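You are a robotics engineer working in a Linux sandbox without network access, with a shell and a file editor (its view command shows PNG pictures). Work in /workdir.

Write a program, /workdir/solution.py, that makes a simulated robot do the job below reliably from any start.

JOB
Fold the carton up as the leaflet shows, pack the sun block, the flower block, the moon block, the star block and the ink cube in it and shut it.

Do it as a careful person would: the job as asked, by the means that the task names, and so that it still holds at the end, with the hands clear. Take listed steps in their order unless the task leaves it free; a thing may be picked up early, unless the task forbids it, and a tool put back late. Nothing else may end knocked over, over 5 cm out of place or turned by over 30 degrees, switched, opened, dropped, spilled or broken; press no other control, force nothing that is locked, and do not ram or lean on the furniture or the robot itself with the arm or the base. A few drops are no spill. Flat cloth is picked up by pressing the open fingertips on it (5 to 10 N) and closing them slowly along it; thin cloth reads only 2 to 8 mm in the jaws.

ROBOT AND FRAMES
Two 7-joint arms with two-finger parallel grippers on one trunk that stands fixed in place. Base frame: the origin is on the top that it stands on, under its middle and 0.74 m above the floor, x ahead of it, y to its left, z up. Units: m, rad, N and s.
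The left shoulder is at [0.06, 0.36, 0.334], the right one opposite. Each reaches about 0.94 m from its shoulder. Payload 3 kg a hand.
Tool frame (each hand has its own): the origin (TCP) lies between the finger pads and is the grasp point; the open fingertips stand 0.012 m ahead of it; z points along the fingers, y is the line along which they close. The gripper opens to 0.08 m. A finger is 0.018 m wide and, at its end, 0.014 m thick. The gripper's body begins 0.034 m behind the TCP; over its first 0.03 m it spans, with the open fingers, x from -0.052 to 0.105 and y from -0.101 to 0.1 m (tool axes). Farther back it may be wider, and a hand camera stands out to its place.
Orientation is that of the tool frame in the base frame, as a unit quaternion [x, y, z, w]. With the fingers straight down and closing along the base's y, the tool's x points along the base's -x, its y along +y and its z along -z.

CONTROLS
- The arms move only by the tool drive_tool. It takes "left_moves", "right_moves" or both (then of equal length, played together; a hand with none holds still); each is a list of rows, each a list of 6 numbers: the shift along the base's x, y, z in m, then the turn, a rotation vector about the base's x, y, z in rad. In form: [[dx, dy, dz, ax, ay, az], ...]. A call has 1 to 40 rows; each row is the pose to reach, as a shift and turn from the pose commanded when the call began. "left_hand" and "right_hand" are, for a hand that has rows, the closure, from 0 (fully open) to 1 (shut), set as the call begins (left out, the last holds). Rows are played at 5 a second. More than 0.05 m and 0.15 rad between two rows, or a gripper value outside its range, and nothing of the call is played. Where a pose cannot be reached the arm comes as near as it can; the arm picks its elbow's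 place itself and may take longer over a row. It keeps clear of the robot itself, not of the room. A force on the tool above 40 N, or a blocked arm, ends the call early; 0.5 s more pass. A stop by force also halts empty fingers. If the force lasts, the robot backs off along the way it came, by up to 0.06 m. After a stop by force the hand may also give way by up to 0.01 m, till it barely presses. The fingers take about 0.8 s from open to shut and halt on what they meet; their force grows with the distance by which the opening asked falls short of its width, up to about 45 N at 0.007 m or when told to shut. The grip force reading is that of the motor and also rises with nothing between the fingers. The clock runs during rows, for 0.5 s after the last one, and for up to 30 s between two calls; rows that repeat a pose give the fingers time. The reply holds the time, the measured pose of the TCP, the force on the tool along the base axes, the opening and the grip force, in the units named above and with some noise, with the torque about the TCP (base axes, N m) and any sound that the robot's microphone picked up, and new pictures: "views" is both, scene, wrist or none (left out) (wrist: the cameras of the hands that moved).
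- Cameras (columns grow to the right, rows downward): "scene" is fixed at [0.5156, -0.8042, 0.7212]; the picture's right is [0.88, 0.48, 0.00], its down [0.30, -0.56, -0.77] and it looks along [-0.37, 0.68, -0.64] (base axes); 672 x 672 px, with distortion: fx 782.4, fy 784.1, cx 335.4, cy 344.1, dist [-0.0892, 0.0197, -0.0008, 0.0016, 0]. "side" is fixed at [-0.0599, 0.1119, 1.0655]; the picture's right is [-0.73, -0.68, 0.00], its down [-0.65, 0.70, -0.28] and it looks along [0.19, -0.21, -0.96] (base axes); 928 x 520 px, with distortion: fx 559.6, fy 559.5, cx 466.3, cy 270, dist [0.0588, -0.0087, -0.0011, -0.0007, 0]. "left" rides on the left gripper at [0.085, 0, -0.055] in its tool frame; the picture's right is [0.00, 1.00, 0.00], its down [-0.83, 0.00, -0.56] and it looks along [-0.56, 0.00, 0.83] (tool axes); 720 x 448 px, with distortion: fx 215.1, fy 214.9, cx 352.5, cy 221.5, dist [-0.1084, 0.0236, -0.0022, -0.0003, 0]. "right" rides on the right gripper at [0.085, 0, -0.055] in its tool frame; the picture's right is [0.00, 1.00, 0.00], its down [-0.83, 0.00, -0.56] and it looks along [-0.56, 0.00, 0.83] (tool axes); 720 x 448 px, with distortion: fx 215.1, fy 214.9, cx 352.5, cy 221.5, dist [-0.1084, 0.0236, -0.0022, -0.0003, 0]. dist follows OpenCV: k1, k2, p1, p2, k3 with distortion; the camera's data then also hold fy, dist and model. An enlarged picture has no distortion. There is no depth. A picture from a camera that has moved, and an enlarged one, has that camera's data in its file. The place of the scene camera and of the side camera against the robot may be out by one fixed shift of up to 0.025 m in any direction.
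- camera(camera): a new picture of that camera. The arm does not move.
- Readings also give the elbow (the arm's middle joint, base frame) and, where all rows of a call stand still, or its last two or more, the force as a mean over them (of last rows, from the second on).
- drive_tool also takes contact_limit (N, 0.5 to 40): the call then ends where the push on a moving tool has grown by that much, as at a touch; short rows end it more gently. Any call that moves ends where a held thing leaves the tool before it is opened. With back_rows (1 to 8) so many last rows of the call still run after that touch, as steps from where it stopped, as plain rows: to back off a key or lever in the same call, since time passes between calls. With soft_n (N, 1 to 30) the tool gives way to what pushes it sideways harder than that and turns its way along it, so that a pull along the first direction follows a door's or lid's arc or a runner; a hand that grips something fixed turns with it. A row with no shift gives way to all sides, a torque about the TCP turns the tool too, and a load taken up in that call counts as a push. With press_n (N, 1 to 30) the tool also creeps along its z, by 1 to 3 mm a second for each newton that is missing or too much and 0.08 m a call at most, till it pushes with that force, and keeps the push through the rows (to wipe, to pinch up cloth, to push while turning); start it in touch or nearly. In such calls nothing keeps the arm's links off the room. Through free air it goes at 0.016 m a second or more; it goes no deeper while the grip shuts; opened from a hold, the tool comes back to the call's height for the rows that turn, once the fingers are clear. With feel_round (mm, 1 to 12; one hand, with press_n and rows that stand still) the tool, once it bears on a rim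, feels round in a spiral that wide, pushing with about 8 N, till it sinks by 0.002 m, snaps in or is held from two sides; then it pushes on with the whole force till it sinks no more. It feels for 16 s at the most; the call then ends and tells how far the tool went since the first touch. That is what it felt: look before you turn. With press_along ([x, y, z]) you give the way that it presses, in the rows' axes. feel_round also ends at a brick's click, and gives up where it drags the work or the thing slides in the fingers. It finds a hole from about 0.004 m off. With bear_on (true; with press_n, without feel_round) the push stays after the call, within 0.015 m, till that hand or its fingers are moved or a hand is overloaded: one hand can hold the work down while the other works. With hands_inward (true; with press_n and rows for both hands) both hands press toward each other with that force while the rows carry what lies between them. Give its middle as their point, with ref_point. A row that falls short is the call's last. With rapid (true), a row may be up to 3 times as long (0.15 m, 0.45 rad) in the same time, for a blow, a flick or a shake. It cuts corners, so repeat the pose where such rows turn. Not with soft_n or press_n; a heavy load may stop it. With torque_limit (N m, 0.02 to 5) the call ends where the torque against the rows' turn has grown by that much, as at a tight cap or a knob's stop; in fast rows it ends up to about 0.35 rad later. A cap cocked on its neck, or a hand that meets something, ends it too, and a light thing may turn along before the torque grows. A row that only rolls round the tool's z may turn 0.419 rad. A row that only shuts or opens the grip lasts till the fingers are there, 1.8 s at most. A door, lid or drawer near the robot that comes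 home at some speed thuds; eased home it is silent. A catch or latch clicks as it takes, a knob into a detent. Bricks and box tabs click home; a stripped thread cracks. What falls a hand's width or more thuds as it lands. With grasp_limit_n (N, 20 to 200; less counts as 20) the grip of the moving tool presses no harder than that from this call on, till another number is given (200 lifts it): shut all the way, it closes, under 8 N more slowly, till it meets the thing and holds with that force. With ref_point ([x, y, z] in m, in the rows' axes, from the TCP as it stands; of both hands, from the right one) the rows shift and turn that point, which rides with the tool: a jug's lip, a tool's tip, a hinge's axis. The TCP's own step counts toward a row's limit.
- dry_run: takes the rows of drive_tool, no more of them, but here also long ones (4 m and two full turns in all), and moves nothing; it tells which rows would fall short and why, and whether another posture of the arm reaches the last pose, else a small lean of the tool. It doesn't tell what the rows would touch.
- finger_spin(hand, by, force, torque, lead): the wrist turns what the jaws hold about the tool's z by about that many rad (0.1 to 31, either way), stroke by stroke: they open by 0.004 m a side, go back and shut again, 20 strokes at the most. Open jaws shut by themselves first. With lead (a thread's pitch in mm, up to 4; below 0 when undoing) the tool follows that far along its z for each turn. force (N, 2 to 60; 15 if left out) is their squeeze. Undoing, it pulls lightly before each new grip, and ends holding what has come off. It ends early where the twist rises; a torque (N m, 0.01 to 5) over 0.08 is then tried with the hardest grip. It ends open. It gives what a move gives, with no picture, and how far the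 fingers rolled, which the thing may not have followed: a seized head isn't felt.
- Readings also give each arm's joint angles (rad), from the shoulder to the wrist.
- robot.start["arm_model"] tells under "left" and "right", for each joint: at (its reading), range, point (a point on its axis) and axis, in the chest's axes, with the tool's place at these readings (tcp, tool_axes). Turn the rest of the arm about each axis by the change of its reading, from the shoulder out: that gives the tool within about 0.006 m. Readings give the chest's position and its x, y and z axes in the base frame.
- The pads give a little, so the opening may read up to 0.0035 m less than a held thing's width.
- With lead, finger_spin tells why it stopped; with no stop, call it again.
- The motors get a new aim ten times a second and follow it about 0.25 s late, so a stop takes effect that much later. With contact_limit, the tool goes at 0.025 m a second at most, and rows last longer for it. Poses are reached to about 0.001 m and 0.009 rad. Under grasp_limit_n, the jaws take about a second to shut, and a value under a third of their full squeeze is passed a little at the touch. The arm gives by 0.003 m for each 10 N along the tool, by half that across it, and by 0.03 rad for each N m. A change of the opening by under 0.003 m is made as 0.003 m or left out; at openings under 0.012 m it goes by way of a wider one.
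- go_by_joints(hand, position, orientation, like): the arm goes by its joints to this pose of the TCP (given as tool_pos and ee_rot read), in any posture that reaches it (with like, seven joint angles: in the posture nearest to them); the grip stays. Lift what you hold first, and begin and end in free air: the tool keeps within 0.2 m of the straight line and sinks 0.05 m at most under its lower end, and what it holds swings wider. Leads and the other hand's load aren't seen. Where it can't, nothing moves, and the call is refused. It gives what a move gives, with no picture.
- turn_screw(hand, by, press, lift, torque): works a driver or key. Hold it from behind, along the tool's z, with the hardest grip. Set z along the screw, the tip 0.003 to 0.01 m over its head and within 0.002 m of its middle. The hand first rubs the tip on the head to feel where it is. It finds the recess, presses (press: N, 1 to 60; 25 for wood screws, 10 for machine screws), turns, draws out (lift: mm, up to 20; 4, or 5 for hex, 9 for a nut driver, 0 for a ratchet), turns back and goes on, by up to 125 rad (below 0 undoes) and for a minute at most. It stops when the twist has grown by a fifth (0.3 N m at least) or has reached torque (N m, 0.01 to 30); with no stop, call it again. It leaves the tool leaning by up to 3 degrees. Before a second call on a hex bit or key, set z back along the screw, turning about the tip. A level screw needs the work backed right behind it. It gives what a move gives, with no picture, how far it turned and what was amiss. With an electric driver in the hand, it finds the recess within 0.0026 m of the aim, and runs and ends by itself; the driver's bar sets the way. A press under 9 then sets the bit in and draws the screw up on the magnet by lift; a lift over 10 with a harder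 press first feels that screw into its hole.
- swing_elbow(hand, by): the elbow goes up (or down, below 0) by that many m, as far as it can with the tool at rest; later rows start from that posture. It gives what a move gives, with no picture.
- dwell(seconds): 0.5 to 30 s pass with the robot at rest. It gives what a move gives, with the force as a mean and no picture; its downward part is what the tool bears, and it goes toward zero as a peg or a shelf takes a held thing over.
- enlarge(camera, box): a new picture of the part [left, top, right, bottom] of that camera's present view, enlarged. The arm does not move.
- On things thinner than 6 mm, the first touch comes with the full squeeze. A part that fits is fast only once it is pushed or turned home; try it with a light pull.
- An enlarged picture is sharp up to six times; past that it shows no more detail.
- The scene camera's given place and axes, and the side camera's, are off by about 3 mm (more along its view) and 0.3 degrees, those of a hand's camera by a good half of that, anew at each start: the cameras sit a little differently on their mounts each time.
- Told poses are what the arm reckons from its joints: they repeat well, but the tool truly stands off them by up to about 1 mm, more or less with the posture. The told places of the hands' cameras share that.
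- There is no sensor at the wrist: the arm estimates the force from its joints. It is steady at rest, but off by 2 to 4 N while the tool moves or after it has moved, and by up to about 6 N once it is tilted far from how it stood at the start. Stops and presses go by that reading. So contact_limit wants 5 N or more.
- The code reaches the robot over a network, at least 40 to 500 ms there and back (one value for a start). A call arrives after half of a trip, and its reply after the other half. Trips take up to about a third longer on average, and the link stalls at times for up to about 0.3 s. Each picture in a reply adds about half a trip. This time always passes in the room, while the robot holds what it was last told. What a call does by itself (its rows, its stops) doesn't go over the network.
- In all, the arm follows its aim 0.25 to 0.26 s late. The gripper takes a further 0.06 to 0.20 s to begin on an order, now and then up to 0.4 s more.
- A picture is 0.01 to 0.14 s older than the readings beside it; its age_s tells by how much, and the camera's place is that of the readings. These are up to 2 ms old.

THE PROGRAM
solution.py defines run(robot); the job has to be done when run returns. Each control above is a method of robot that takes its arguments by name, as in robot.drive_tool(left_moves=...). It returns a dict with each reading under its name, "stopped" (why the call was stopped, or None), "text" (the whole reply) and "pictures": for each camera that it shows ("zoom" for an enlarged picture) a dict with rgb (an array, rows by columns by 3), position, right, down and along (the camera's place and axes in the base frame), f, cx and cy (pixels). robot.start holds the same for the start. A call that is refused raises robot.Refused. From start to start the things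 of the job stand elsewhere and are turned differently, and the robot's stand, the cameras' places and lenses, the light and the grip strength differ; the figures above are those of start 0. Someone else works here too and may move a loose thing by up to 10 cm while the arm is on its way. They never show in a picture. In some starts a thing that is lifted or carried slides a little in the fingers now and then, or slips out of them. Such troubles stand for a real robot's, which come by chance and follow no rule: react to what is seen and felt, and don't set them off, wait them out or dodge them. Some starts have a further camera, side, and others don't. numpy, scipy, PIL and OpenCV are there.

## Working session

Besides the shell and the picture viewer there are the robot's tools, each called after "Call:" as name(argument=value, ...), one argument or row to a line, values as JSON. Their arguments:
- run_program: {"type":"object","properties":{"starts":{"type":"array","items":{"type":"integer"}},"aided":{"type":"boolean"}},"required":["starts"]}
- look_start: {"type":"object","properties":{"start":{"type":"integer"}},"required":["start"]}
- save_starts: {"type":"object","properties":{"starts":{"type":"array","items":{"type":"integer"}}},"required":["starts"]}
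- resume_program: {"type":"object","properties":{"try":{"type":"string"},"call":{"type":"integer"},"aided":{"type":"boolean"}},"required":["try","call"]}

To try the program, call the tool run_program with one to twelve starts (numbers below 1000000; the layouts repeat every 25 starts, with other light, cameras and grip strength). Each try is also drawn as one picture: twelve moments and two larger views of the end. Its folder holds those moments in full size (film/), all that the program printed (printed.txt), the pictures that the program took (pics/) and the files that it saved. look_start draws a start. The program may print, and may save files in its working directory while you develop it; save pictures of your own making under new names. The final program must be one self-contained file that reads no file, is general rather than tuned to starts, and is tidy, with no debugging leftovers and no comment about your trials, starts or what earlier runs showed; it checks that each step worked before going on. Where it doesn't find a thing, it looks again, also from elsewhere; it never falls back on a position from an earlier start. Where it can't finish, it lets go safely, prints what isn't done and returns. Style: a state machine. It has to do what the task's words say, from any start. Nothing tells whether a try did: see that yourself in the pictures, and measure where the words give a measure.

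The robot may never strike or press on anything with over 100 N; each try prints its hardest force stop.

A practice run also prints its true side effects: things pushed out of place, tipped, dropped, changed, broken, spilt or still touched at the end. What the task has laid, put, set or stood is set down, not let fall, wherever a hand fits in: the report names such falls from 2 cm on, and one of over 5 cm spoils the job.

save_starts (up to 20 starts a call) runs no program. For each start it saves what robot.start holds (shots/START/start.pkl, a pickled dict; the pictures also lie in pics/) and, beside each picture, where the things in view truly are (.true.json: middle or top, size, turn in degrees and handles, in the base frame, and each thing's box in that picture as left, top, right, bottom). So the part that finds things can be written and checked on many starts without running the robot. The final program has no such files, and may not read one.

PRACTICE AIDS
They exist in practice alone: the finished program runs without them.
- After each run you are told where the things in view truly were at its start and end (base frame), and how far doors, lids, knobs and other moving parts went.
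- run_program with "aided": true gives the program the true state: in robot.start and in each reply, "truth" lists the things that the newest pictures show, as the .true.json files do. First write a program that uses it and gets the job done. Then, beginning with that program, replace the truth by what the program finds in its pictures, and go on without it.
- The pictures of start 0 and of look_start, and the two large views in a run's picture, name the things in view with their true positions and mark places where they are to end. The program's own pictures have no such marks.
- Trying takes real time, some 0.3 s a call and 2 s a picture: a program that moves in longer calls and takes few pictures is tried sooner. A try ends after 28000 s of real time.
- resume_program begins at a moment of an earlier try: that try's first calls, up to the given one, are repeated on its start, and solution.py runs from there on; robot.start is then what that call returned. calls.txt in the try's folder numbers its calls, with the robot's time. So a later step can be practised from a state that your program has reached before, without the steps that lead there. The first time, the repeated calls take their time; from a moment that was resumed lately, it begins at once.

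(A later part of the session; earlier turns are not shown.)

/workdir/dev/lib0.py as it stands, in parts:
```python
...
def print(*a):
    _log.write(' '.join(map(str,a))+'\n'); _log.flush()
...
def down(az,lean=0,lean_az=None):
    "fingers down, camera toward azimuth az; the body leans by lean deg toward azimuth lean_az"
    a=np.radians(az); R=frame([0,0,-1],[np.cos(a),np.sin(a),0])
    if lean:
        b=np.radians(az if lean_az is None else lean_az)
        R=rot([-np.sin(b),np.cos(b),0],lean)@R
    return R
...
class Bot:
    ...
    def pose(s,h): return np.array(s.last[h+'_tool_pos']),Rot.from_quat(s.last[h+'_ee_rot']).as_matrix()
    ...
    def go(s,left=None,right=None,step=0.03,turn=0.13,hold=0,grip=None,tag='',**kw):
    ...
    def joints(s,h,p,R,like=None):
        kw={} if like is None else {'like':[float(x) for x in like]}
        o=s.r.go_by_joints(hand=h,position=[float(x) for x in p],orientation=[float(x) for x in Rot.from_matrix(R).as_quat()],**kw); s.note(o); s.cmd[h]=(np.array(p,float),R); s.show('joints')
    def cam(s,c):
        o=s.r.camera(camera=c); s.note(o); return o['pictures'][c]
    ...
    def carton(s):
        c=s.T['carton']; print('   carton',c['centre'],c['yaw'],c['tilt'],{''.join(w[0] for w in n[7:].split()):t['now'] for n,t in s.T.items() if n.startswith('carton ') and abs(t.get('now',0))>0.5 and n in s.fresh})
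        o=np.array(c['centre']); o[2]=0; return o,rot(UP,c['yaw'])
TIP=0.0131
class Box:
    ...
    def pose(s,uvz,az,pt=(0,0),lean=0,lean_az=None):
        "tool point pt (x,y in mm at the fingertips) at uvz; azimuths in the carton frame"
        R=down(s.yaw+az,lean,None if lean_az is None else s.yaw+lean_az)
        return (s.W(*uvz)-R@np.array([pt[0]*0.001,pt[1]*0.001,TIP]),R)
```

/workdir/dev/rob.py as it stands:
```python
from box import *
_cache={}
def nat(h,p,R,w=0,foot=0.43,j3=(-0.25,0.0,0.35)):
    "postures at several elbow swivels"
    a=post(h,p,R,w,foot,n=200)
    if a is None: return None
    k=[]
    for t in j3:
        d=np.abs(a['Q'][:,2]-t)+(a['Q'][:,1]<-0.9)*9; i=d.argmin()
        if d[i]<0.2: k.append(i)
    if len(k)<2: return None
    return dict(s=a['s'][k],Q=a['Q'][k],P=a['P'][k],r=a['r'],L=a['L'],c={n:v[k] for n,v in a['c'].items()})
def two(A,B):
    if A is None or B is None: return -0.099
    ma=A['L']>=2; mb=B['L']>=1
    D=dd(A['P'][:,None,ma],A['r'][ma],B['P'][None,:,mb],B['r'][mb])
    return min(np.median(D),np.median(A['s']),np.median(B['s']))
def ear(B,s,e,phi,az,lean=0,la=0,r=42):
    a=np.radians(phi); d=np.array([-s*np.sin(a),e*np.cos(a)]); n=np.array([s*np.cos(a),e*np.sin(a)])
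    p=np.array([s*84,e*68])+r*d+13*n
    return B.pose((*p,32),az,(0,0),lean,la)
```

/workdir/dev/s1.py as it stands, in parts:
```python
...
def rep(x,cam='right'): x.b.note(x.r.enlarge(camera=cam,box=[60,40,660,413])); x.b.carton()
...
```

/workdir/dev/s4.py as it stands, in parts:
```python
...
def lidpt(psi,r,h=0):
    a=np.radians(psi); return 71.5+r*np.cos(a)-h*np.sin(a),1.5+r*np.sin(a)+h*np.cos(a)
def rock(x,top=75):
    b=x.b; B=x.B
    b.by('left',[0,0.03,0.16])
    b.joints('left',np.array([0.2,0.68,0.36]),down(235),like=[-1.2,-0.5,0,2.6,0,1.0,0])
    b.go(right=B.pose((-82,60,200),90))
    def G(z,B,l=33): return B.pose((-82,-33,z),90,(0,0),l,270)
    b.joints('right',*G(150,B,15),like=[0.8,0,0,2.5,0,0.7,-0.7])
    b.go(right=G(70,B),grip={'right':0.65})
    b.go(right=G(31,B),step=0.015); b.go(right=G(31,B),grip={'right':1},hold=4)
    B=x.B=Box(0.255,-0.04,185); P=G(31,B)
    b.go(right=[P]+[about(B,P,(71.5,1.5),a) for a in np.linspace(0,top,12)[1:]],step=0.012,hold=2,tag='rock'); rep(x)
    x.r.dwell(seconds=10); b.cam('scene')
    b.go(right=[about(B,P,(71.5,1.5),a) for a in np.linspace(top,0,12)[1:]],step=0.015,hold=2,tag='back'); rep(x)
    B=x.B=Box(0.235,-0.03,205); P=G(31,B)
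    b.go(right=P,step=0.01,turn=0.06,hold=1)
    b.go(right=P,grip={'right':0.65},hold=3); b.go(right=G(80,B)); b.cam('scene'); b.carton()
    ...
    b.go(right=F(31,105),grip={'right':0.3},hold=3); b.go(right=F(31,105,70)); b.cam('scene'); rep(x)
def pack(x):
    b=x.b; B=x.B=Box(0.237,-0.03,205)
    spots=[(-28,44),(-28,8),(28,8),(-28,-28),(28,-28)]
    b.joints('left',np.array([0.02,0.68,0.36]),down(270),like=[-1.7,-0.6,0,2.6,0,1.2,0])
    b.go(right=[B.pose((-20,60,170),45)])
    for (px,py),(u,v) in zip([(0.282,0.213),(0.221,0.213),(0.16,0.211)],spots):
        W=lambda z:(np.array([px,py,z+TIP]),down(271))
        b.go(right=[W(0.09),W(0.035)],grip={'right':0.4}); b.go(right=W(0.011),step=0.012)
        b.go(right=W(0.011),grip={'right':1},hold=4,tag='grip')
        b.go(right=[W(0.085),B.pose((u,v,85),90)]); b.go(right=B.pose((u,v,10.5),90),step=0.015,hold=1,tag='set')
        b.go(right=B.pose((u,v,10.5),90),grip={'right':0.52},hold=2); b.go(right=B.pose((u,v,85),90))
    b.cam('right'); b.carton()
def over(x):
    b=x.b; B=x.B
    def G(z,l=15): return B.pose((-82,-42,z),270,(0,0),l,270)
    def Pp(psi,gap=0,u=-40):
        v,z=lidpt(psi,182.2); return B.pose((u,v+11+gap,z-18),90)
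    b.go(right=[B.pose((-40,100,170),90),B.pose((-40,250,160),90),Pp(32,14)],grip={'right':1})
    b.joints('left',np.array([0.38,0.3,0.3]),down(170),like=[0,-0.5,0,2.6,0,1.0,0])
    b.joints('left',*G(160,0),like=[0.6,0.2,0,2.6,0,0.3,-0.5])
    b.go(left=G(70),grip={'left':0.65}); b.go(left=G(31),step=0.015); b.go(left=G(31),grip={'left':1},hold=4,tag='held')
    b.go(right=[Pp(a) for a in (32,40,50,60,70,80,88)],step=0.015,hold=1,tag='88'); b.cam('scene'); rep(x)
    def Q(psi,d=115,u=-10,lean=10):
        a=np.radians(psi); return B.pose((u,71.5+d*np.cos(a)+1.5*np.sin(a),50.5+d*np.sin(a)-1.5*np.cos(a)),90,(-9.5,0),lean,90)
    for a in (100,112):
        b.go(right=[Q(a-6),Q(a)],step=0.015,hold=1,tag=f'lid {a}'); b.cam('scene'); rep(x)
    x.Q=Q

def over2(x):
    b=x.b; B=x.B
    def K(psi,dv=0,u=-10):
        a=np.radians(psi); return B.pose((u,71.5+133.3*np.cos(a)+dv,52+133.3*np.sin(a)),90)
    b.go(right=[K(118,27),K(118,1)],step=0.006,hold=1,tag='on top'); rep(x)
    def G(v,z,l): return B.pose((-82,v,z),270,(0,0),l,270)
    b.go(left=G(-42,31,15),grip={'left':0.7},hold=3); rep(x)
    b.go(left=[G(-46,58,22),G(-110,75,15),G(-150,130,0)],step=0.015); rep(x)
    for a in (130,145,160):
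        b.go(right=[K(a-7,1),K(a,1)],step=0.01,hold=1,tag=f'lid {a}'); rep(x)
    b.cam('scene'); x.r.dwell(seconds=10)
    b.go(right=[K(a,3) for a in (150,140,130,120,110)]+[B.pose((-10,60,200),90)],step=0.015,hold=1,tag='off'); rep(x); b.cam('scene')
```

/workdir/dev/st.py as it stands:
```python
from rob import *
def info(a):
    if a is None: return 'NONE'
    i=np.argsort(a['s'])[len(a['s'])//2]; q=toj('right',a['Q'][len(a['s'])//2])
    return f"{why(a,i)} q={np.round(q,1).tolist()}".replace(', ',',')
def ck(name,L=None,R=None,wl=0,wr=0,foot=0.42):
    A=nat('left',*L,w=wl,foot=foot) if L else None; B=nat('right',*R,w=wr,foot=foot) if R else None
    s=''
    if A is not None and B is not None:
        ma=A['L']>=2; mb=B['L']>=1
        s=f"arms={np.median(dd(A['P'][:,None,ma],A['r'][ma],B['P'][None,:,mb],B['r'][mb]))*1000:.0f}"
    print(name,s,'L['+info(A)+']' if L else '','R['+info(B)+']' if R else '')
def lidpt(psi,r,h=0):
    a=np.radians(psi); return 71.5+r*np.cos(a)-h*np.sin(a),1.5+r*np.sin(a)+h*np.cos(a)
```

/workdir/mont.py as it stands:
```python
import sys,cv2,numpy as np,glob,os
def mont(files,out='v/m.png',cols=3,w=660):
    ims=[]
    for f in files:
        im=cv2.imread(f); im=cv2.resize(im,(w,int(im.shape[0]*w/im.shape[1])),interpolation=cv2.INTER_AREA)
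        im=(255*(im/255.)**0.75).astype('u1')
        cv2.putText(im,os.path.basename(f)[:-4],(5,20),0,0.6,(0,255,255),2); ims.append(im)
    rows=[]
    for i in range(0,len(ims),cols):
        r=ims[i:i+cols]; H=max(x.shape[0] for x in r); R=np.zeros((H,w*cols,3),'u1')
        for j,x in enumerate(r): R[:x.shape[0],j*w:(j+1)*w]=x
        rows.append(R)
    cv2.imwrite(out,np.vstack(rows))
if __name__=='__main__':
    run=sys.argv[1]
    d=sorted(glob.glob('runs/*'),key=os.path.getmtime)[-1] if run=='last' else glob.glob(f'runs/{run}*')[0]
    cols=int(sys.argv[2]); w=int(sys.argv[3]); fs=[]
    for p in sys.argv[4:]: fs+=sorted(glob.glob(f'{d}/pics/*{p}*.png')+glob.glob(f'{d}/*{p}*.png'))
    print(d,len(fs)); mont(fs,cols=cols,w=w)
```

View /workdir/v/leaf.png

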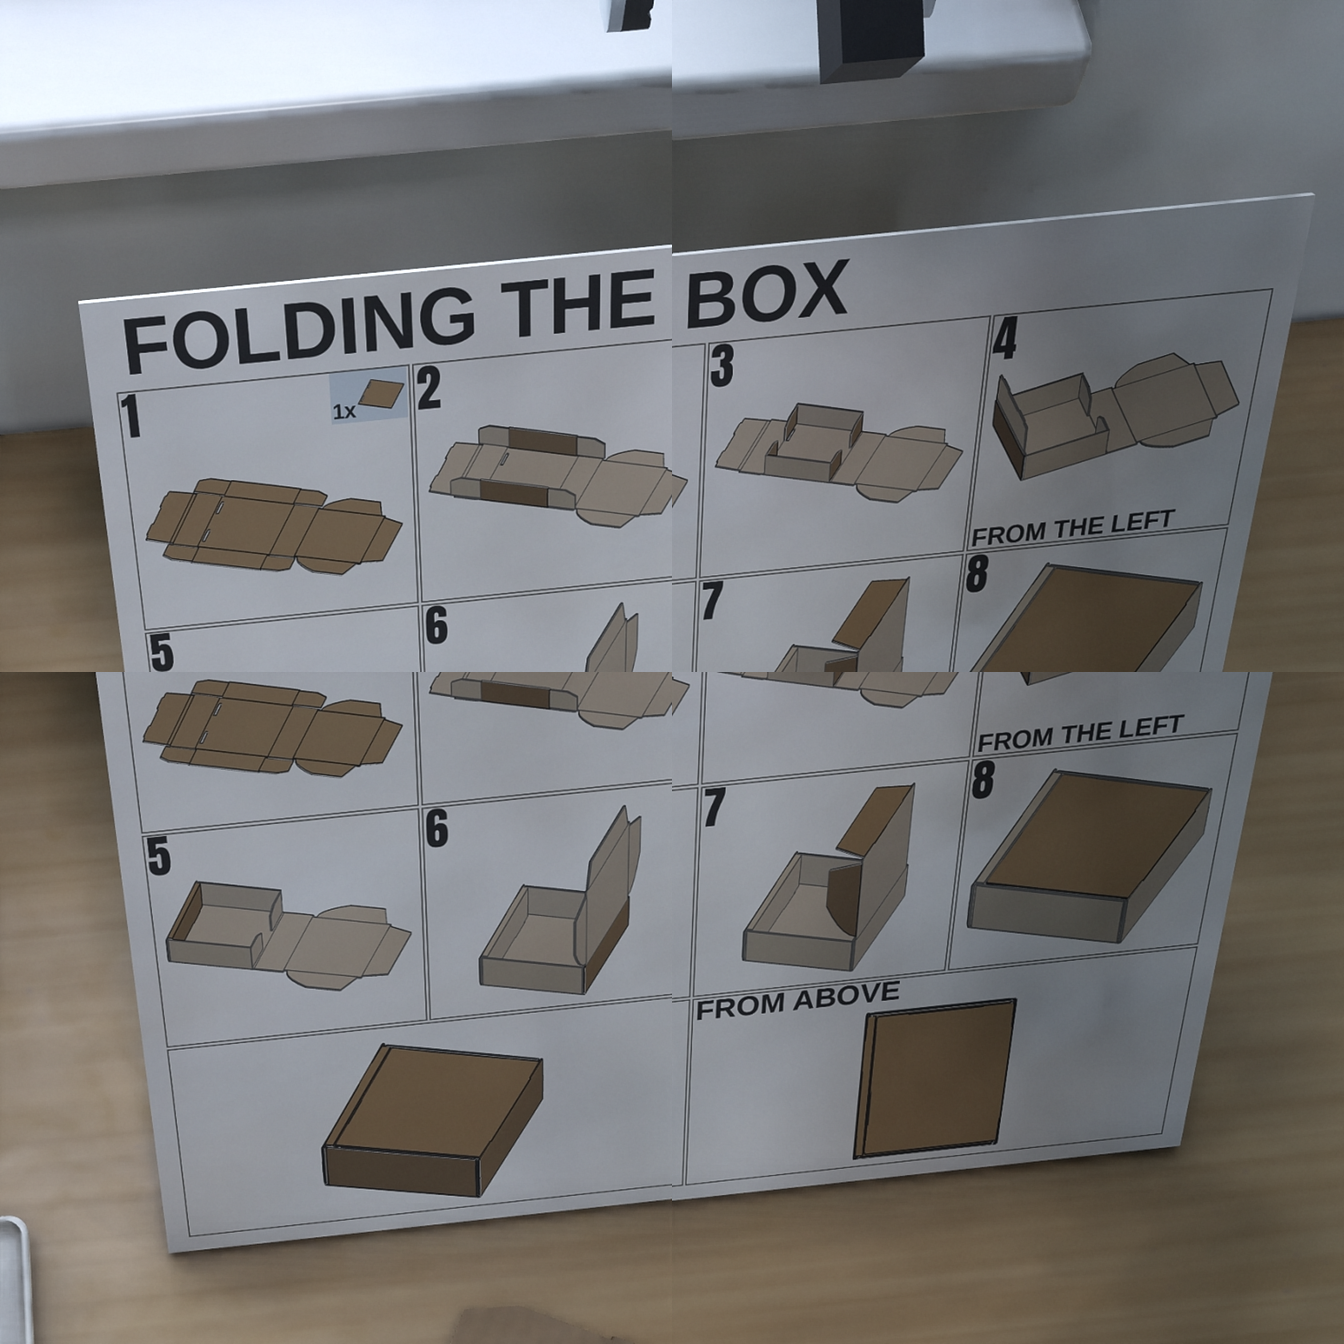

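```bash
cd /workdir; python3 - <<'E'
s=open('dev/s4.py').read()
s=s.replace("B=x.B=Box(0.235,-0.03,205); P=G(31,B)","B=x.B=Box(0.275,-0.07,195); P=G(31,B)")
i=s.index('def pack(x)')
s=s[:i]+'''def pack(x):
    b=x.b; B=x.B
    spots=[(-28,44),(-28,8),(28,8),(-28,-28),(28,-28)]
    b.joints('left',np.array([0.02,0.68,0.36]),down(270),like=[-1.7,-0.6,0,2.6,0,1.2,0])
    b.go(right=[B.pose((-20,60,170),45)])
    for (px,py),(u,v) in zip([(0.221,0.213),(0.16,0.211)],spots[1:]):
        W=lambda z:(np.array([px,py,z+TIP]),down(271))
        b.go(right=[W(0.09),W(0.035)],grip={'right':0.4}); b.go(right=W(0.011),step=0.012)
        b.go(right=W(0.011),grip={'right':1},hold=4,tag='grip')
        b.go(right=[W(0.085),B.pose((u,v,85),90)]); b.go(right=B.pose((u,v,10.5),90),step=0.015,hold=1,tag='set')
        b.go(right=B.pose((u,v,10.5),90),grip={'right':0.52},hold=2); b.go(right=B.pose((u,v,85),90))
    b.cam('right'); b.carton()
def over(x):
    b=x.b; B=x.B
    def G(z,l=25,v=-36): return B.pose((-82,v,z),270,(0,0),l,270)
    def Pp(psi,gap=0,u=-55):
        v,z=lidpt(psi,182.2); return B.pose((u,v+11+gap,z-18),90)
    b.go(right=[B.pose((-55,100,170),90),B.pose((-55,250,160),90),Pp(32,14)],grip={'right':1})
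    b.joints('left',np.array([0.38,0.3,0.3]),down(170),like=[0,-0.5,0,2.6,0,1.0,0])
    b.joints('left',*G(160,5,-60),like=[0.6,0.2,0,2.6,0,0.3,-0.5])
    b.go(left=G(70,25,-52),grip={'left':0.65}); b.go(left=G(31),step=0.015); b.go(left=G(31),grip={'left':1},hold=4,tag='held')
    b.go(right=[Pp(a,0,u) for a,u in ((32,-55),(40,-55),(50,-50),(60,-45),(70,-40),(80,-35),(88,-30))],step=0.015,hold=1,tag='88'); b.cam('scene'); rep(x)
    def Q(psi,d=115,u=-30,lean=10):
        a=np.radians(psi); return B.pose((u,71.5+d*np.cos(a)+1.5*np.sin(a),50.5+d*np.sin(a)-1.5*np.cos(a)),90,(-9.5,0),lean,90)
    for a in (100,112):
        b.go(right=[Q(a-6),Q(a)],step=0.015,hold=1,tag=f'lid {a}'); b.cam('scene'); rep(x)
    x.Q=Q
def over2(x):
    b=x.b; B=x.B
    def K(psi,dv=0,u=-30):
        a=np.radians(psi); return B.pose((u,71.5+133.3*np.cos(a)+dv,52+133.3*np.sin(a)),90,(0,0),10,90)
    b.go(right=[K(118,27),K(118,1)],step=0.006,hold=1,tag='on top'); rep(x)
    def G(v,z,l): return B.pose((-82,v,z),270,(0,0),l,270)
    b.go(left=G(-36,31,25),grip={'left':0.7},hold=3); rep(x)
    b.go(left=[G(-48,58,25),G(-100,70,20),B.pose((-140,-130,130),270)],step=0.015); rep(x)
    for a in (130,145,160):
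        b.go(right=[K(a-7,1),K(a,1)],step=0.01,hold=1,tag=f'lid {a}'); rep(x)
    b.cam('scene'); x.r.dwell(seconds=10)
    b.go(right=[K(a,3) for a in (150,140,130,120,110)]+[B.pose((-30,60,200),90)],step=0.015,hold=1,tag='off'); rep(x); b.cam('scene')
'''
open('dev/s4.py','w').write(s)
E
./fk e19 040 158
```

```text
161  r=[347,-131,212] q=[-2.1,0.4,2.8,2.8,-0.2,0.7,-0.7] | r lim 20J4@0/5
214  r=[393,-298,93] q=[0.3,-0.0,-0.2,2.9,-0.0,0.3,-1.6] | r leaf 16@14/15
220  r=[327,-148,179] q=[0.6,-0.3,0.1,2.9,0.1,0.6,-1.2] | r leaf 19@0/18
226  r=[315,-102,169] q=[0.7,-0.3,0.0,2.9,0.4,0.5,-1.4] | arms 5L5R8@1/3
229  r=[307,-74,183] q=[0.8,-0.3,0.1,2.8,0.4,0.5,-1.3] | arms -25L5R8@7/9
231  l=[343,-9,43] q=[0.7,0.5,0.3,2.3,2.2,0.0,-2.6] | arms -25L5R8@0/4
233  l=[377,92,143] q=[0.6,-0.0,0.1,2.7,0.0,0.5,-0.6] | arms -19L5R8@0/12
239  r=[291,-13,110] q=[0.9,0.1,0.2,2.7,0.5,0.3,-1.3] | arms 19L8R8@3/5

end
```

```bash
cd /workdir; python3 - <<'E'
s=open('dev/s4.py').read()
i=s.index('def over(x)')
s=s[:i]+'''def over(x):
    b=x.b; B=x.B
    def G(z,l=14,v=-42): return B.pose((-82,v,z),270,(0,0),l,270)
    def Pp(psi,gap=0,u=-55):
        v,z=lidpt(psi,182.2); return B.pose((u,v+11+gap,z-18),90)
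    b.go(right=[B.pose((-55,100,170),90),B.pose((-55,250,160),90),Pp(32,14)],grip={'right':1})
    b.joints('left',np.array([0.38,0.3,0.3]),down(170),like=[0,-0.5,0,2.6,0,1.0,0])
    b.joints('left',*G(160,0,-60),like=[0.6,0.2,0,2.6,0,0.3,-0.5])
    b.go(left=G(70,14,-50),grip={'left':0.65}); b.go(left=G(31),step=0.015); b.go(left=G(31),grip={'left':1},hold=4,tag='held')
    b.go(right=[Pp(a,0,u) for a,u in ((32,-55),(40,-55),(50,-50),(60,-45),(70,-40),(80,-35),(88,-30))],step=0.015,hold=1,tag='88'); rep(x)
    def Q(psi,d=115,u=-25,lean=10):
        a=np.radians(psi); return B.pose((u,71.5+d*np.cos(a)+1.5*np.sin(a),50.5+d*np.sin(a)-1.5*np.cos(a)),90,(-9.5,0),lean,90)
    for a in (106,):
        b.go(right=[Q(a-10),Q(a)],step=0.015,hold=1,tag=f'lid {a}'); b.cam('scene'); rep(x)
    x.Q=Q
def over2(x):
    b=x.b; B=x.B
    def K(psi,dv=0,u=-20,dz=0):
        a=np.radians(psi); return B.pose((u,71.5+133.3*np.cos(a)+dv,52+133.3*np.sin(a)+dz),90,(0,0),10,90)
    b.go(right=[K(106,13,dz=-3),K(106,8,dz=-2),K(106,0,dz=-2)],step=0.004,hold=1,tag='on top'); rep(x); b.cam('scene')
    def G(v,z,l): return B.pose((-82,v,z),270,(0,0),l,270)
    b.go(left=G(-42,31,14),grip={'left':0.7},hold=3); rep(x)
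    b.go(left=[G(-48,58,14),G(-100,70,10),B.pose((-140,-130,130),270)],step=0.015); rep(x)
    for a in (120,135,150,160):
        b.go(right=[K(a-7,1),K(a,1)],step=0.01,hold=1,tag=f'lid {a}'); rep(x)
    b.cam('scene'); x.r.dwell(seconds=10)
    b.go(right=[K(a,3) for a in (150,140,130,120,110)]+[B.pose((-30,60,200),90)],step=0.015,hold=1,tag='off'); rep(x); b.cam('scene')
'''
open('dev/s4.py','w').write(s)
E
./fk e19 040 158 -v | tail -22
```

```text
209  r=[250,-85,98] q=[0.8,-0.1,0.2,2.9,0.0,0.3,-0.9] | 
210  r=[250,-85,24] q=[0.9,0.3,-0.0,2.9,-0.3,-0.0,-0.7] | 
211  r=[250,-85,24] q=[0.9,0.3,-0.0,2.9,-0.3,-0.0,-0.7] | 
212  r=[250,-85,98] q=[0.7,-0.1,0.3,2.9,0.1,0.3,-0.9] | 
214  r=[393,-298,93] q=[0.3,-0.0,-0.2,2.9,-0.0,0.3,-1.6] | r leaf 16@14/15
215 joints l=[380,300,300] q=[0.1,-0.7,0.1,2.8,0.0,1.0,-0.0] | 
216 joints l=[339,9,173] q=[0.7,-0.0,0.2,2.6,0.0,0.6,-0.4] | 
217  l=[340,3,83] q=[0.6,0.3,0.4,2.7,0.3,0.0,-0.7] | 
218  l=[343,-5,44] q=[0.6,0.4,0.3,2.6,0.3,-0.1,-0.7] | 
219  l=[343,-5,44] q=[0.6,0.4,0.3,2.6,0.3,-0.1,-0.7] | 
220  r=[327,-148,179] q=[0.6,-0.3,0.1,2.9,0.1,0.6,-1.2] | r leaf 19@0/18
222  r=[313,-115,173] q=[0.7,-0.3,0.0,2.9,0.4,0.5,-1.4] | 
225  r=[304,-101,191] q=[0.7,-0.4,0.1,2.9,0.3,0.5,-1.3] | 
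228  l=[343,-5,44] q=[0.6,0.4,0.3,2.6,0.3,-0.1,-0.7] | 
230  l=[377,92,143] q=[0.6,-0.0,0.1,2.7,0.0,0.5,-0.6] | 
232  r=[296,-73,180] q=[0.8,-0.3,0.1,2.9,0.4,0.5,-1.3] | 
234  r=[289,-46,159] q=[0.8,-0.2,0.1,2.8,0.4,0.4,-1.2] | 
236  r=[284,-26,132] q=[0.9,-0.0,0.2,2.8,0.5,0.3,-1.2] | 
238  r=[281,-16,110] q=[0.9,0.1,0.2,2.7,0.5,0.2,-1.3] | 
242  r=[319,-120,213] q=[0.6,-0.4,0.1,2.8,0.1,0.7,-1.2] | 

end
```

Call:
resume_program(
  try="040_start20",
  call=158,
  aided=true,
)

```text
start 20: the program ran to its end; ended at 470 s after 86 calls; force stops 0; side effects: order tray was pushed out of place; picture: runs/046_start20/film.png
truly, at the start (base frame, m): carton middle [0.244, -0.093, 0.002], turned -165.0 degrees; sun block middle [0.041, 0.163, 0.014], turned -95.0 degrees; carton inside top [0.245, -0.095, 0.003], turned -165.0 degrees; flower block middle [0.102, 0.158, 0.014], turned -95.0 degrees; moon block middle [0.223, 0.149, 0.014], turned -95.0 degrees; star block middle [0.284, 0.144, 0.014], turned -95.0 degrees; ink cube middle [0.162, 0.153, 0.014], turned -95.0 degrees; box folding leaflet middle [0.515, -0.046, 0.133], turned -88.0 degrees; yellow t-shirt middle [0.481, 0.35, 0.036], its own corners (two of the hem, then the upper outer ends) [[0.402, 0.345, 0.005], [0.474, 0.353, 0.005], [0.53, 0.251, 0.005], [0.426, 0.426, 0.005]], the middle of its top edge [0.565, 0.327, 0.009], 20% lying open; blue basket middle [0.478, 0.34, 0.04], turned -90.0 degrees; carton left side middle [0.347, -0.066, 0.002], turned to -0.0 degrees (shut 90.0, open 0.0); carton left front ear middle [0.322, 0.028, 0.002], turned to -0.0 degrees (shut 90.0, open 0.0); carton left back ear middle [0.371, -0.159, 0.002], turned to 0.0 degrees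 (shut 90.0, open 0.0); order tray middle [0.162, 0.153, 0.005], turned -5.0 degrees
truly, at the end (base frame, m): carton middle [0.276, -0.072, 0.002], turned -165.0 degrees; sun block middle [0.038, 0.21, 0.014], turned -89.0 degrees; carton inside top [0.277, -0.074, 0.003], turned -165.0 degrees; flower block middle [0.099, 0.211, 0.014], turned -89.0 degrees; moon block middle [0.303, -0.07, 0.013], turned -75.0 degrees; star block middle [0.282, 0.213, 0.014], turned -89.0 degrees; ink cube middle [0.248, -0.084, 0.013], turned -74.0 degrees; carton lid flap middle [0.3, -0.157, 0.18], turned to 68.4 degrees (shut 90.0, open 0.0); carton lid middle [0.304, -0.173, 0.105], turned to 39.2 degrees (shut 90.0, open 0.0); carton left lid wing middle [0.396, -0.148, 0.108], turned to 0.4 degrees (shut 90.0, open 0.0); carton left front ear middle [0.309, 0.008, 0.026], turned to 89.6 degrees (shut 90.0, open 0.0); carton right lid wing middle [0.212, -0.199, 0.108], turned to 0.3 degrees (shut 90.0, open 0.0); carton wall top middle [0.258, -0.006, 0.051], turned to 84.0 degrees (shut 90.0, open 0.0); carton left side middle [0.355, -0.05, 0.026], turned to 89.5 degrees (shut 90.0, open 0.0); carton left back ear middle [0.347, -0.125, 0.026], turned to 86.6 degrees (shut 90.0, open 0.0); carton front wall middle [0.257, -0.003, 0.026], turned to 89.4 degrees (shut 90.0, open 0.0)
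truly, parts that move: carton left side turns from 90 (shut) to 0 (open) degrees: -0 at the start, -0 to 89.9 on the way, 89.5 at the end; carton left front ear turns from 90 (shut) to 0 (open) degrees: -0 at the start, -0 to 89.6 on the way, 89.6 at the end; carton left back ear turns from 90 (shut) to 0 (open) degrees: 0 at the start, 0 to 90 on the way, 86.6 at the end; carton wall top turns from 90 (shut) to 0 (open) degrees: 84 at the start, 84 to 84 on the way, 84 at the end; carton inner wall turns from 90 (shut) to 0 (open) degrees: 95.1 at the start, 95.1 to 95.1 on the way, 95.1 at the end; carton front wall turns from 90 (shut) to 0 (open) degrees: 89.4 at the start, 89.4 to 89.4 on the way, 89.4 at the end; carton right front ear turns from 90 (shut) to 0 (open) degrees: 89.6 at the start, 89.6 to 89.6 on the way, 89.6 at the end; carton left lid wing turns from 90 (shut) to 0 (open) degrees: 0.2 at the start, 0.2 to 0.4 on the way, 0.4 at the end
```

```bash
cd /workdir; ./lg 22; python3 mont.py last 3 560 scene >/dev/null; ls runs/046_start20/pics | tail -30
```

```text
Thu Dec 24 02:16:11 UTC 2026
/workdir/runs/046_start20
 carton [0.277, -0.071, 0.002] -165.0 0 {'lfe': 89.6, 'lbe': 84.9, 'rs': 88.9, 'rbe': 88.9, 'rfe': 89.6, 'bw': 32.4, 'fw': 89.4, 'wt': 84.0, 'iw': 95.1}
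[joints] #215 t=426.3 l p=380 300 300 e=-0.1 -0.1 -0.4 F=-0 -0 -1 op=0 r p=393 -299 93 e=0.2 -0.4 0.2 F=-2 -1 0 op=0
[joints] #216 t=428.3 l p=339 9 173 e=0.0 -0.2 0.2 F=-1 1 0 op=0 r p=393 -299 93 e=0.1 -0.6 0.2 F=-2 -1 -0 op=0
[held] #219 t=433.0 l p=343 -5 44 e=0.1 0.2 -0.2 F=-0 -2 -1 op=3
[88] #220 t=437.2 r p=327 -148 179 e=0.2 0.4 -0.1 F=0 -2 -0 op=0
 carton [0.276, -0.071, 0.002] -165.0 0 {'ls': 89.5, 'lbe': 89.1, 'rfe': 89.6, 'fw': 89.4, 'wt': 84.0, 'l': 7.5, 'iw': 95.1, 'lf': 68.6}
[lid 106] #222 t=439.1 r p=313 -114 172 e=0.1 0.2 -0.2 F=0 -2 0 op=0
 carton [0.276, -0.071, 0.002] -165.0 0 {'ls': 89.5, 'lbe': 90.0, 'fw': 89.4, 'wt': 84.0, 'l': 15.4, 'iw': 95.1, 'lf': 68.6}
[on top] #225 t=442.2 r p=304 -100 192 e=0.2 0.4 0.6 F=1 1 4 op=0
 carton [0.276, -0.071, 0.002] -165.0 0 {'ls': 89.6, 'lbe': 90.0, 'rfe': 89.6, 'fw': 89.4, 'wt': 84.0, 'l': 16.1, 'iw': 95.1, 'lf': 68.5}
 carton [0.276, -0.071, 0.002] -165.0 0 {'ls': 89.6, 'lbe': 90.0, 'rfe': 89.6, 'fw': 89.4, 'wt': 84.0, 'l': 16.1, 'iw': 95.1, 'lf': 68.5}
 carton [0.276, -0.071, 0.002] -165.0 0 {'ls': 89.6, 'lbe': 90.0, 'rbe': 90.0, 'bw': 90.5, 'wt': 84.0, 'l': 16.1, 'lf': 68.5}
[lid 120] #232 t=449.6 r p=297 -72 180 e=0.2 0.7 0.2 F=1 -1 3 op=0
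 carton [0.276, -0.069, 0.002] -165.0 0 {'ls': 89.6, 'lbe': 90.0, 'bw': 90.5, 'wt': 84.0, 'l': 28.3, 'iw': 95.1, 'lf': 68.5}
[lid 135] #234 t=451.4 r p=290 -46 160 e=0.3 0.1 0.5 F=-1 -0 2 op=0
 carton [0.276, -0.069, 0.002] -165.0 0 {'ls': 89.6, 'rfe': 89.6, 'fw': 89.4, 'wt': 84.0, 'l': 44.6, 'iw': 95.1, 'lf': 68.4}
[lid 150] #236 t=453.3 r p=285 -26 132 e=0.9 -0.1 -0.1 F=-1 -0 1 op=0
 carton [0.277, -0.071, 0.002] -165.0 0 {'ls': 89.5, 'rfe': 89.6, 'fw': 89.4, 'wt': 84.0, 'l': 59.3, 'iw': 95.1, 'lf': 68.4}
[lid 160] #238 t=455.0 r p=281 -16 111 e=-0.4 -0.4 0.2 F=2 -0 2 op=0
 carton [0.276, -0.072, 0.002] -165.0 0 {'ls': 89.5, 'rfe': 89.6, 'fw': 89.4, 'wt': 84.0, 'l': 69.3, 'iw': 95.1, 'lf': 68.4}
[off] #242 t=469.4 r p=320 -121 213 e=0.2 -0.5 0.2 F=-0 -1 1 op=0
 carton [0.276, -0.072, 0.002] -165.0 0 {'ls': 89.5, 'lbe': 86.6, 'fw': 89.4, 'wt': 84.0, 'l': 39.2, 'iw': 95.1, 'lf': 68.4}
261_right.json
261_right.png
270_zoom.json
270_zoom.png
272_scene.json
272_scene.png
273_zoom.json
273_zoom.png
275_zoom.json
275_zoom.png
276_scene.json
276_scene.png
278_zoom.json
278_zoom.png
280_zoom.json
280_zoom.png
282_zoom.json
282_zoom.png
284_zoom.json
284_zoom.png
286_zoom.json
286_zoom.png
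288_zoom.json
288_zoom.png
289_scene.json
289_scene.png
292_zoom.json
292_zoom.png
293_scene.json
293_scene.png
```

View /workdir/v/m.png

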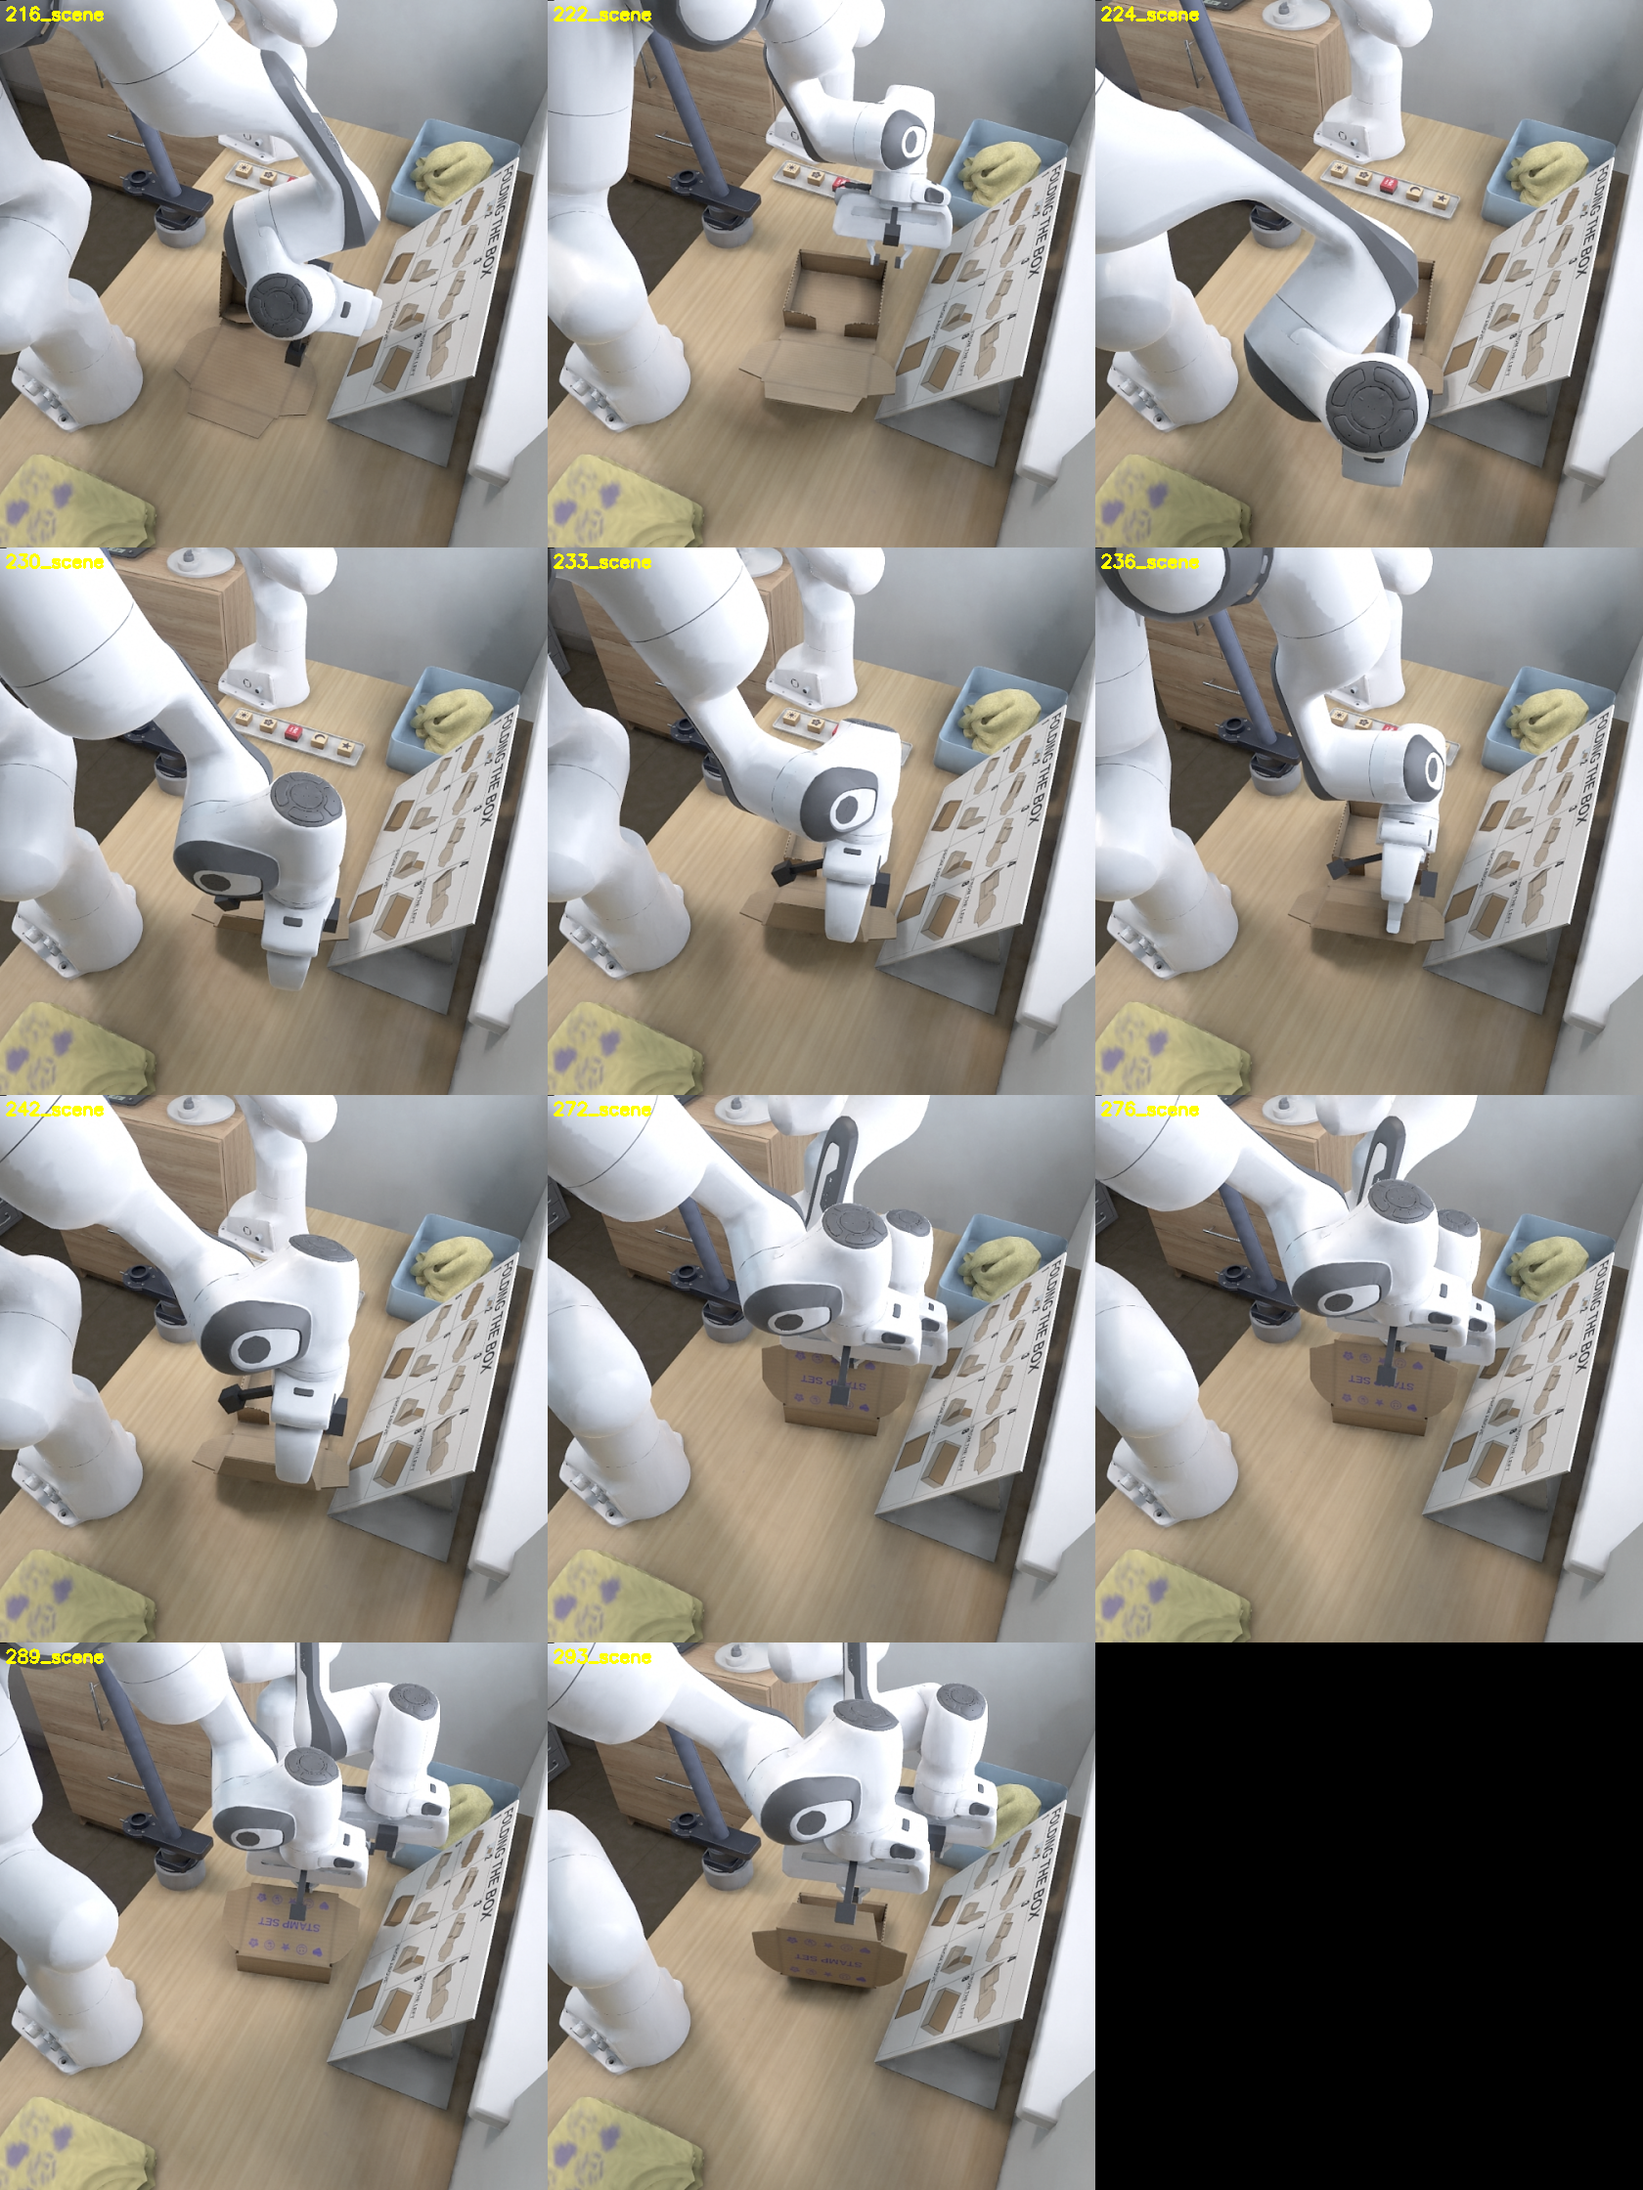

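```bash
cd /workdir; cat > dev/t8.py <<'E'
from st import *
def C(bw,l,th,d=105):
    b=np.radians(bw); p=np.radians(bw+l); t=np.radians(th); h=40*np.sin(t)
    return 78+40*np.cos(t),71.5+49*np.cos(b)+d*np.cos(p)-h*np.sin(p),1.5+49*np.sin(b)+d*np.sin(p)+h*np.cos(p)
def Wp(B,s,az,c,lean=18,beta=12,off=0):
    sg=-s if az==0 else s
    return B.pose((s*(c[0]+off),c[1],c[2]),az-s*beta,(sg*9.5,0),lean,(0 if s>0 else 180)-s*beta)
def sc(L,R,foot=0.435):
    return two(nat('left',*L,foot=foot),nat('right',*R,foot=foot))
for cx,cy,yaw in ((0.275,-0.07,195),(0.275,-0.03,195),(0.275,0.0,195),(0.275,-0.03,210),(0.275,-0.03,180),(0.26,0.0,195),(0.26,-0.02,225),(0.24,0,240),(0.22,0,270)):
    B=Box(cx,cy,yaw); res=[]
    for al,ar in ((0,0),(0,180),(180,0),(180,180)):
      for sl in (1,-1):
        o=[]
        for c,off in ((C(49,39,0),10),(C(75,42,50),0),(C(85,42,100),0),(C(90,64,100),0)):
            o.append(round(1000*sc(Wp(B,sl,al,c,off=off),Wp(B,-sl,ar,c,off=off))))
        res.append((min(o),sl,al,ar,o))
    res.sort(reverse=True); print(cx,cy,yaw,res[:3],flush=True)
E
cd dev; time python3 t8.py
```

```text
0.275 -0.07 195 [(-1, 1, 180, 180, [-1, 34, 32, 19]), (-1, 1, 180, 0, [13, 37, -1, -1]), (-99, 1, 0, 180, [-1, 33, 27, -99])]
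0.275 -0.03 195 [(-1, 1, 180, 180, [-1, 34, 31, 14]), (-1, 1, 180, 0, [41, 48, -1, -1]), (-99, 1, 0, 180, [-1, 27, -99, -99])]
0.275 0.0 195 [(-99, 1, 180, 180, [-1, 34, -99, 11]), (-99, 1, 180, 0, [41, 56, -99, -1]), (-99, 1, 0, 180, [-1, -99, -99, -99])]
0.275 -0.03 210 [(2, 1, 180, 180, [2, 44, 18, 10]), (-1, 1, 180, 0, [18, 44, -1, -1]), (-99, 1, 0, 180, [2, -99, -99, -99])]
0.275 -0.03 180 [(-99, 1, 180, 180, [11, -99, -99, -99]), (-99, 1, 180, 0, [19, -99, -99, -99]), (-99, 1, 0, 180, [11, 25, -99, -99])]
0.26 0.0 195 [(-99, 1, 180, 180, [12, -99, 29, 10]), (-99, 1, 180, 0, [30, -99, -1, -1]), (-99, 1, 0, 180, [12, -99, -99, -99])]
0.26 -0.02 225 [(4, 1, 180, 180, [23, 50, 11, 4]), (-1, 1, 180, 0, [23, 50, -1, -1]), (-99, 1, 0, 180, [-99, -99, -99, -99])]
0.24 0 240 [(-17, 1, 180, 180, [13, 2, 0, -17]), (-18, 1, 180, 0, [12, 5, -1, -18]), (-99, 1, 0, 180, [-99, -99, -99, -27])]
0.22 0 270 [(-85, 1, 180, 180, [-85, -74, -68, -67]), (-85, 1, 180, 0, [-85, -74, -68, -69]), (-85, 1, 0, 180, [-85, -74, -70, -69])]
real	0m3.853s
user	0m3.444s
sys	0m0.258s
```

```bash
cd /workdir/dev; cat > t9.py <<'E'
exec(open('t8.py').read().split('for cx')[0])
for cx,cy,yaw in ((0.275,-0.07,195),(0.275,-0.04,200)):
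  B=Box(cx,cy,yaw)
  for al,ar in ((180,180),(180,0)):
    print('==',cx,cy,yaw,al,ar)
    for c,off in ((C(49,39,0),10),(C(75,42,50),0),(C(85,42,100),0),(C(90,64,100),0)):
        ck(str(np.round(c)),Wp(B,1,al,c,off=off),Wp(B,-1,ar,c,off=off),foot=0.435)
E
python3 t9.py
```

```text
== 0.275 -0.07 195 180 180
[118. 107. 143.] arms=13 L[obase=13 q=[1.4,0.3,0.0,2.1,-0.5,0.7,-1.3]] R[leaf=-1 q=[0.6,0.1,-0.0,2.4,0.0,1.0,-3.1]]
[104.   9. 128.] arms=87 L[ q=[1.4,0.1,0.0,2.5,-0.6,0.6,-1.2]] R[leaf=34 q=[0.8,0.2,-0.0,2.3,0.1,0.9,-3.0]]
[ 71. -19. 110.] arms=32 L[ q=[1.3,0.1,0.0,2.6,-0.7,0.5,-1.1]] R[ q=[0.8,0.2,0.0,2.4,0.1,0.9,-2.9]]
[ 71. -40.  61.] arms=19 L[ q=[1.2,0.2,0.0,2.6,-0.9,0.4,-0.9]] R[ q=[0.9,0.4,-0.0,2.3,0.2,0.8,-2.9]]
== 0.275 -0.07 195 180 0
[118. 107. 143.] arms=16 L[obase=13 q=[1.4,0.3,0.0,2.1,-0.5,0.7,-1.3]] R[ q=[0.6,0.1,-0.1,2.4,0.0,1.0,0.0]]
[104.   9. 128.] arms=64 L[ q=[1.4,0.1,0.0,2.5,-0.6,0.6,-1.2]] R[ q=[0.8,0.2,-0.1,2.3,0.1,0.9,0.2]]
[ 71. -19. 110.] arms=-1 L[ q=[1.3,0.1,0.0,2.6,-0.7,0.5,-1.1]] R[ q=[0.9,0.2,-0.0,2.4,0.1,0.9,0.2]]
[ 71. -40.  61.] arms=-1 L[ q=[1.2,0.2,0.0,2.6,-0.9,0.4,-0.9]] R[ q=[0.9,0.4,-0.0,2.3,0.2,0.8,0.2]]
== 0.275 -0.04 200 180 180
[118. 107. 143.] arms=31 L[ q=[1.4,0.3,0.0,2.2,-0.5,0.7,-1.2]] R[leaf=-1 q=[0.6,0.2,0.0,2.3,0.0,1.0,-3.1]]
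[104.   9. 128.] arms=86 L[ q=[1.4,0.1,-0.1,2.5,-0.6,0.6,-1.1]] R[ q=[0.8,0.3,0.0,2.2,0.1,1.0,-3.0]]
[ 71. -19. 110.] arms=27 L[ q=[1.4,0.1,-0.1,2.6,-0.7,0.5,-1.1]] R[ q=[0.8,0.3,0.1,2.3,0.1,0.9,-2.9]]
[ 71. -40.  61.] arms=15 L[ q=[1.3,0.2,-0.1,2.6,-0.9,0.4,-0.9]] R[ q=[0.9,0.4,0.0,2.2,0.1,0.8,-2.9]]
== 0.275 -0.04 200 180 0
[118. 107. 143.] arms=32 L[ q=[1.4,0.3,0.0,2.2,-0.5,0.7,-1.2]] R[leaf=32 q=[0.6,0.2,-0.0,2.3,0.0,1.0,0.0]]
[104.   9. 128.] arms=64 L[ q=[1.4,0.1,-0.1,2.5,-0.6,0.6,-1.1]] R[ q=[0.8,0.3,-0.0,2.2,0.1,1.0,0.2]]
[ 71. -19. 110.] arms=-1 L[ q=[1.4,0.1,-0.1,2.6,-0.7,0.5,-1.1]] R[ q=[0.9,0.3,0.0,2.3,0.1,0.9,0.2]]
[ 71. -40.  61.] arms=-1 L[ q=[1.3,0.2,-0.1,2.6,-0.9,0.4,-0.9]] R[ q=[0.9,0.4,-0.0,2.2,0.2,0.8,0.2]]
```

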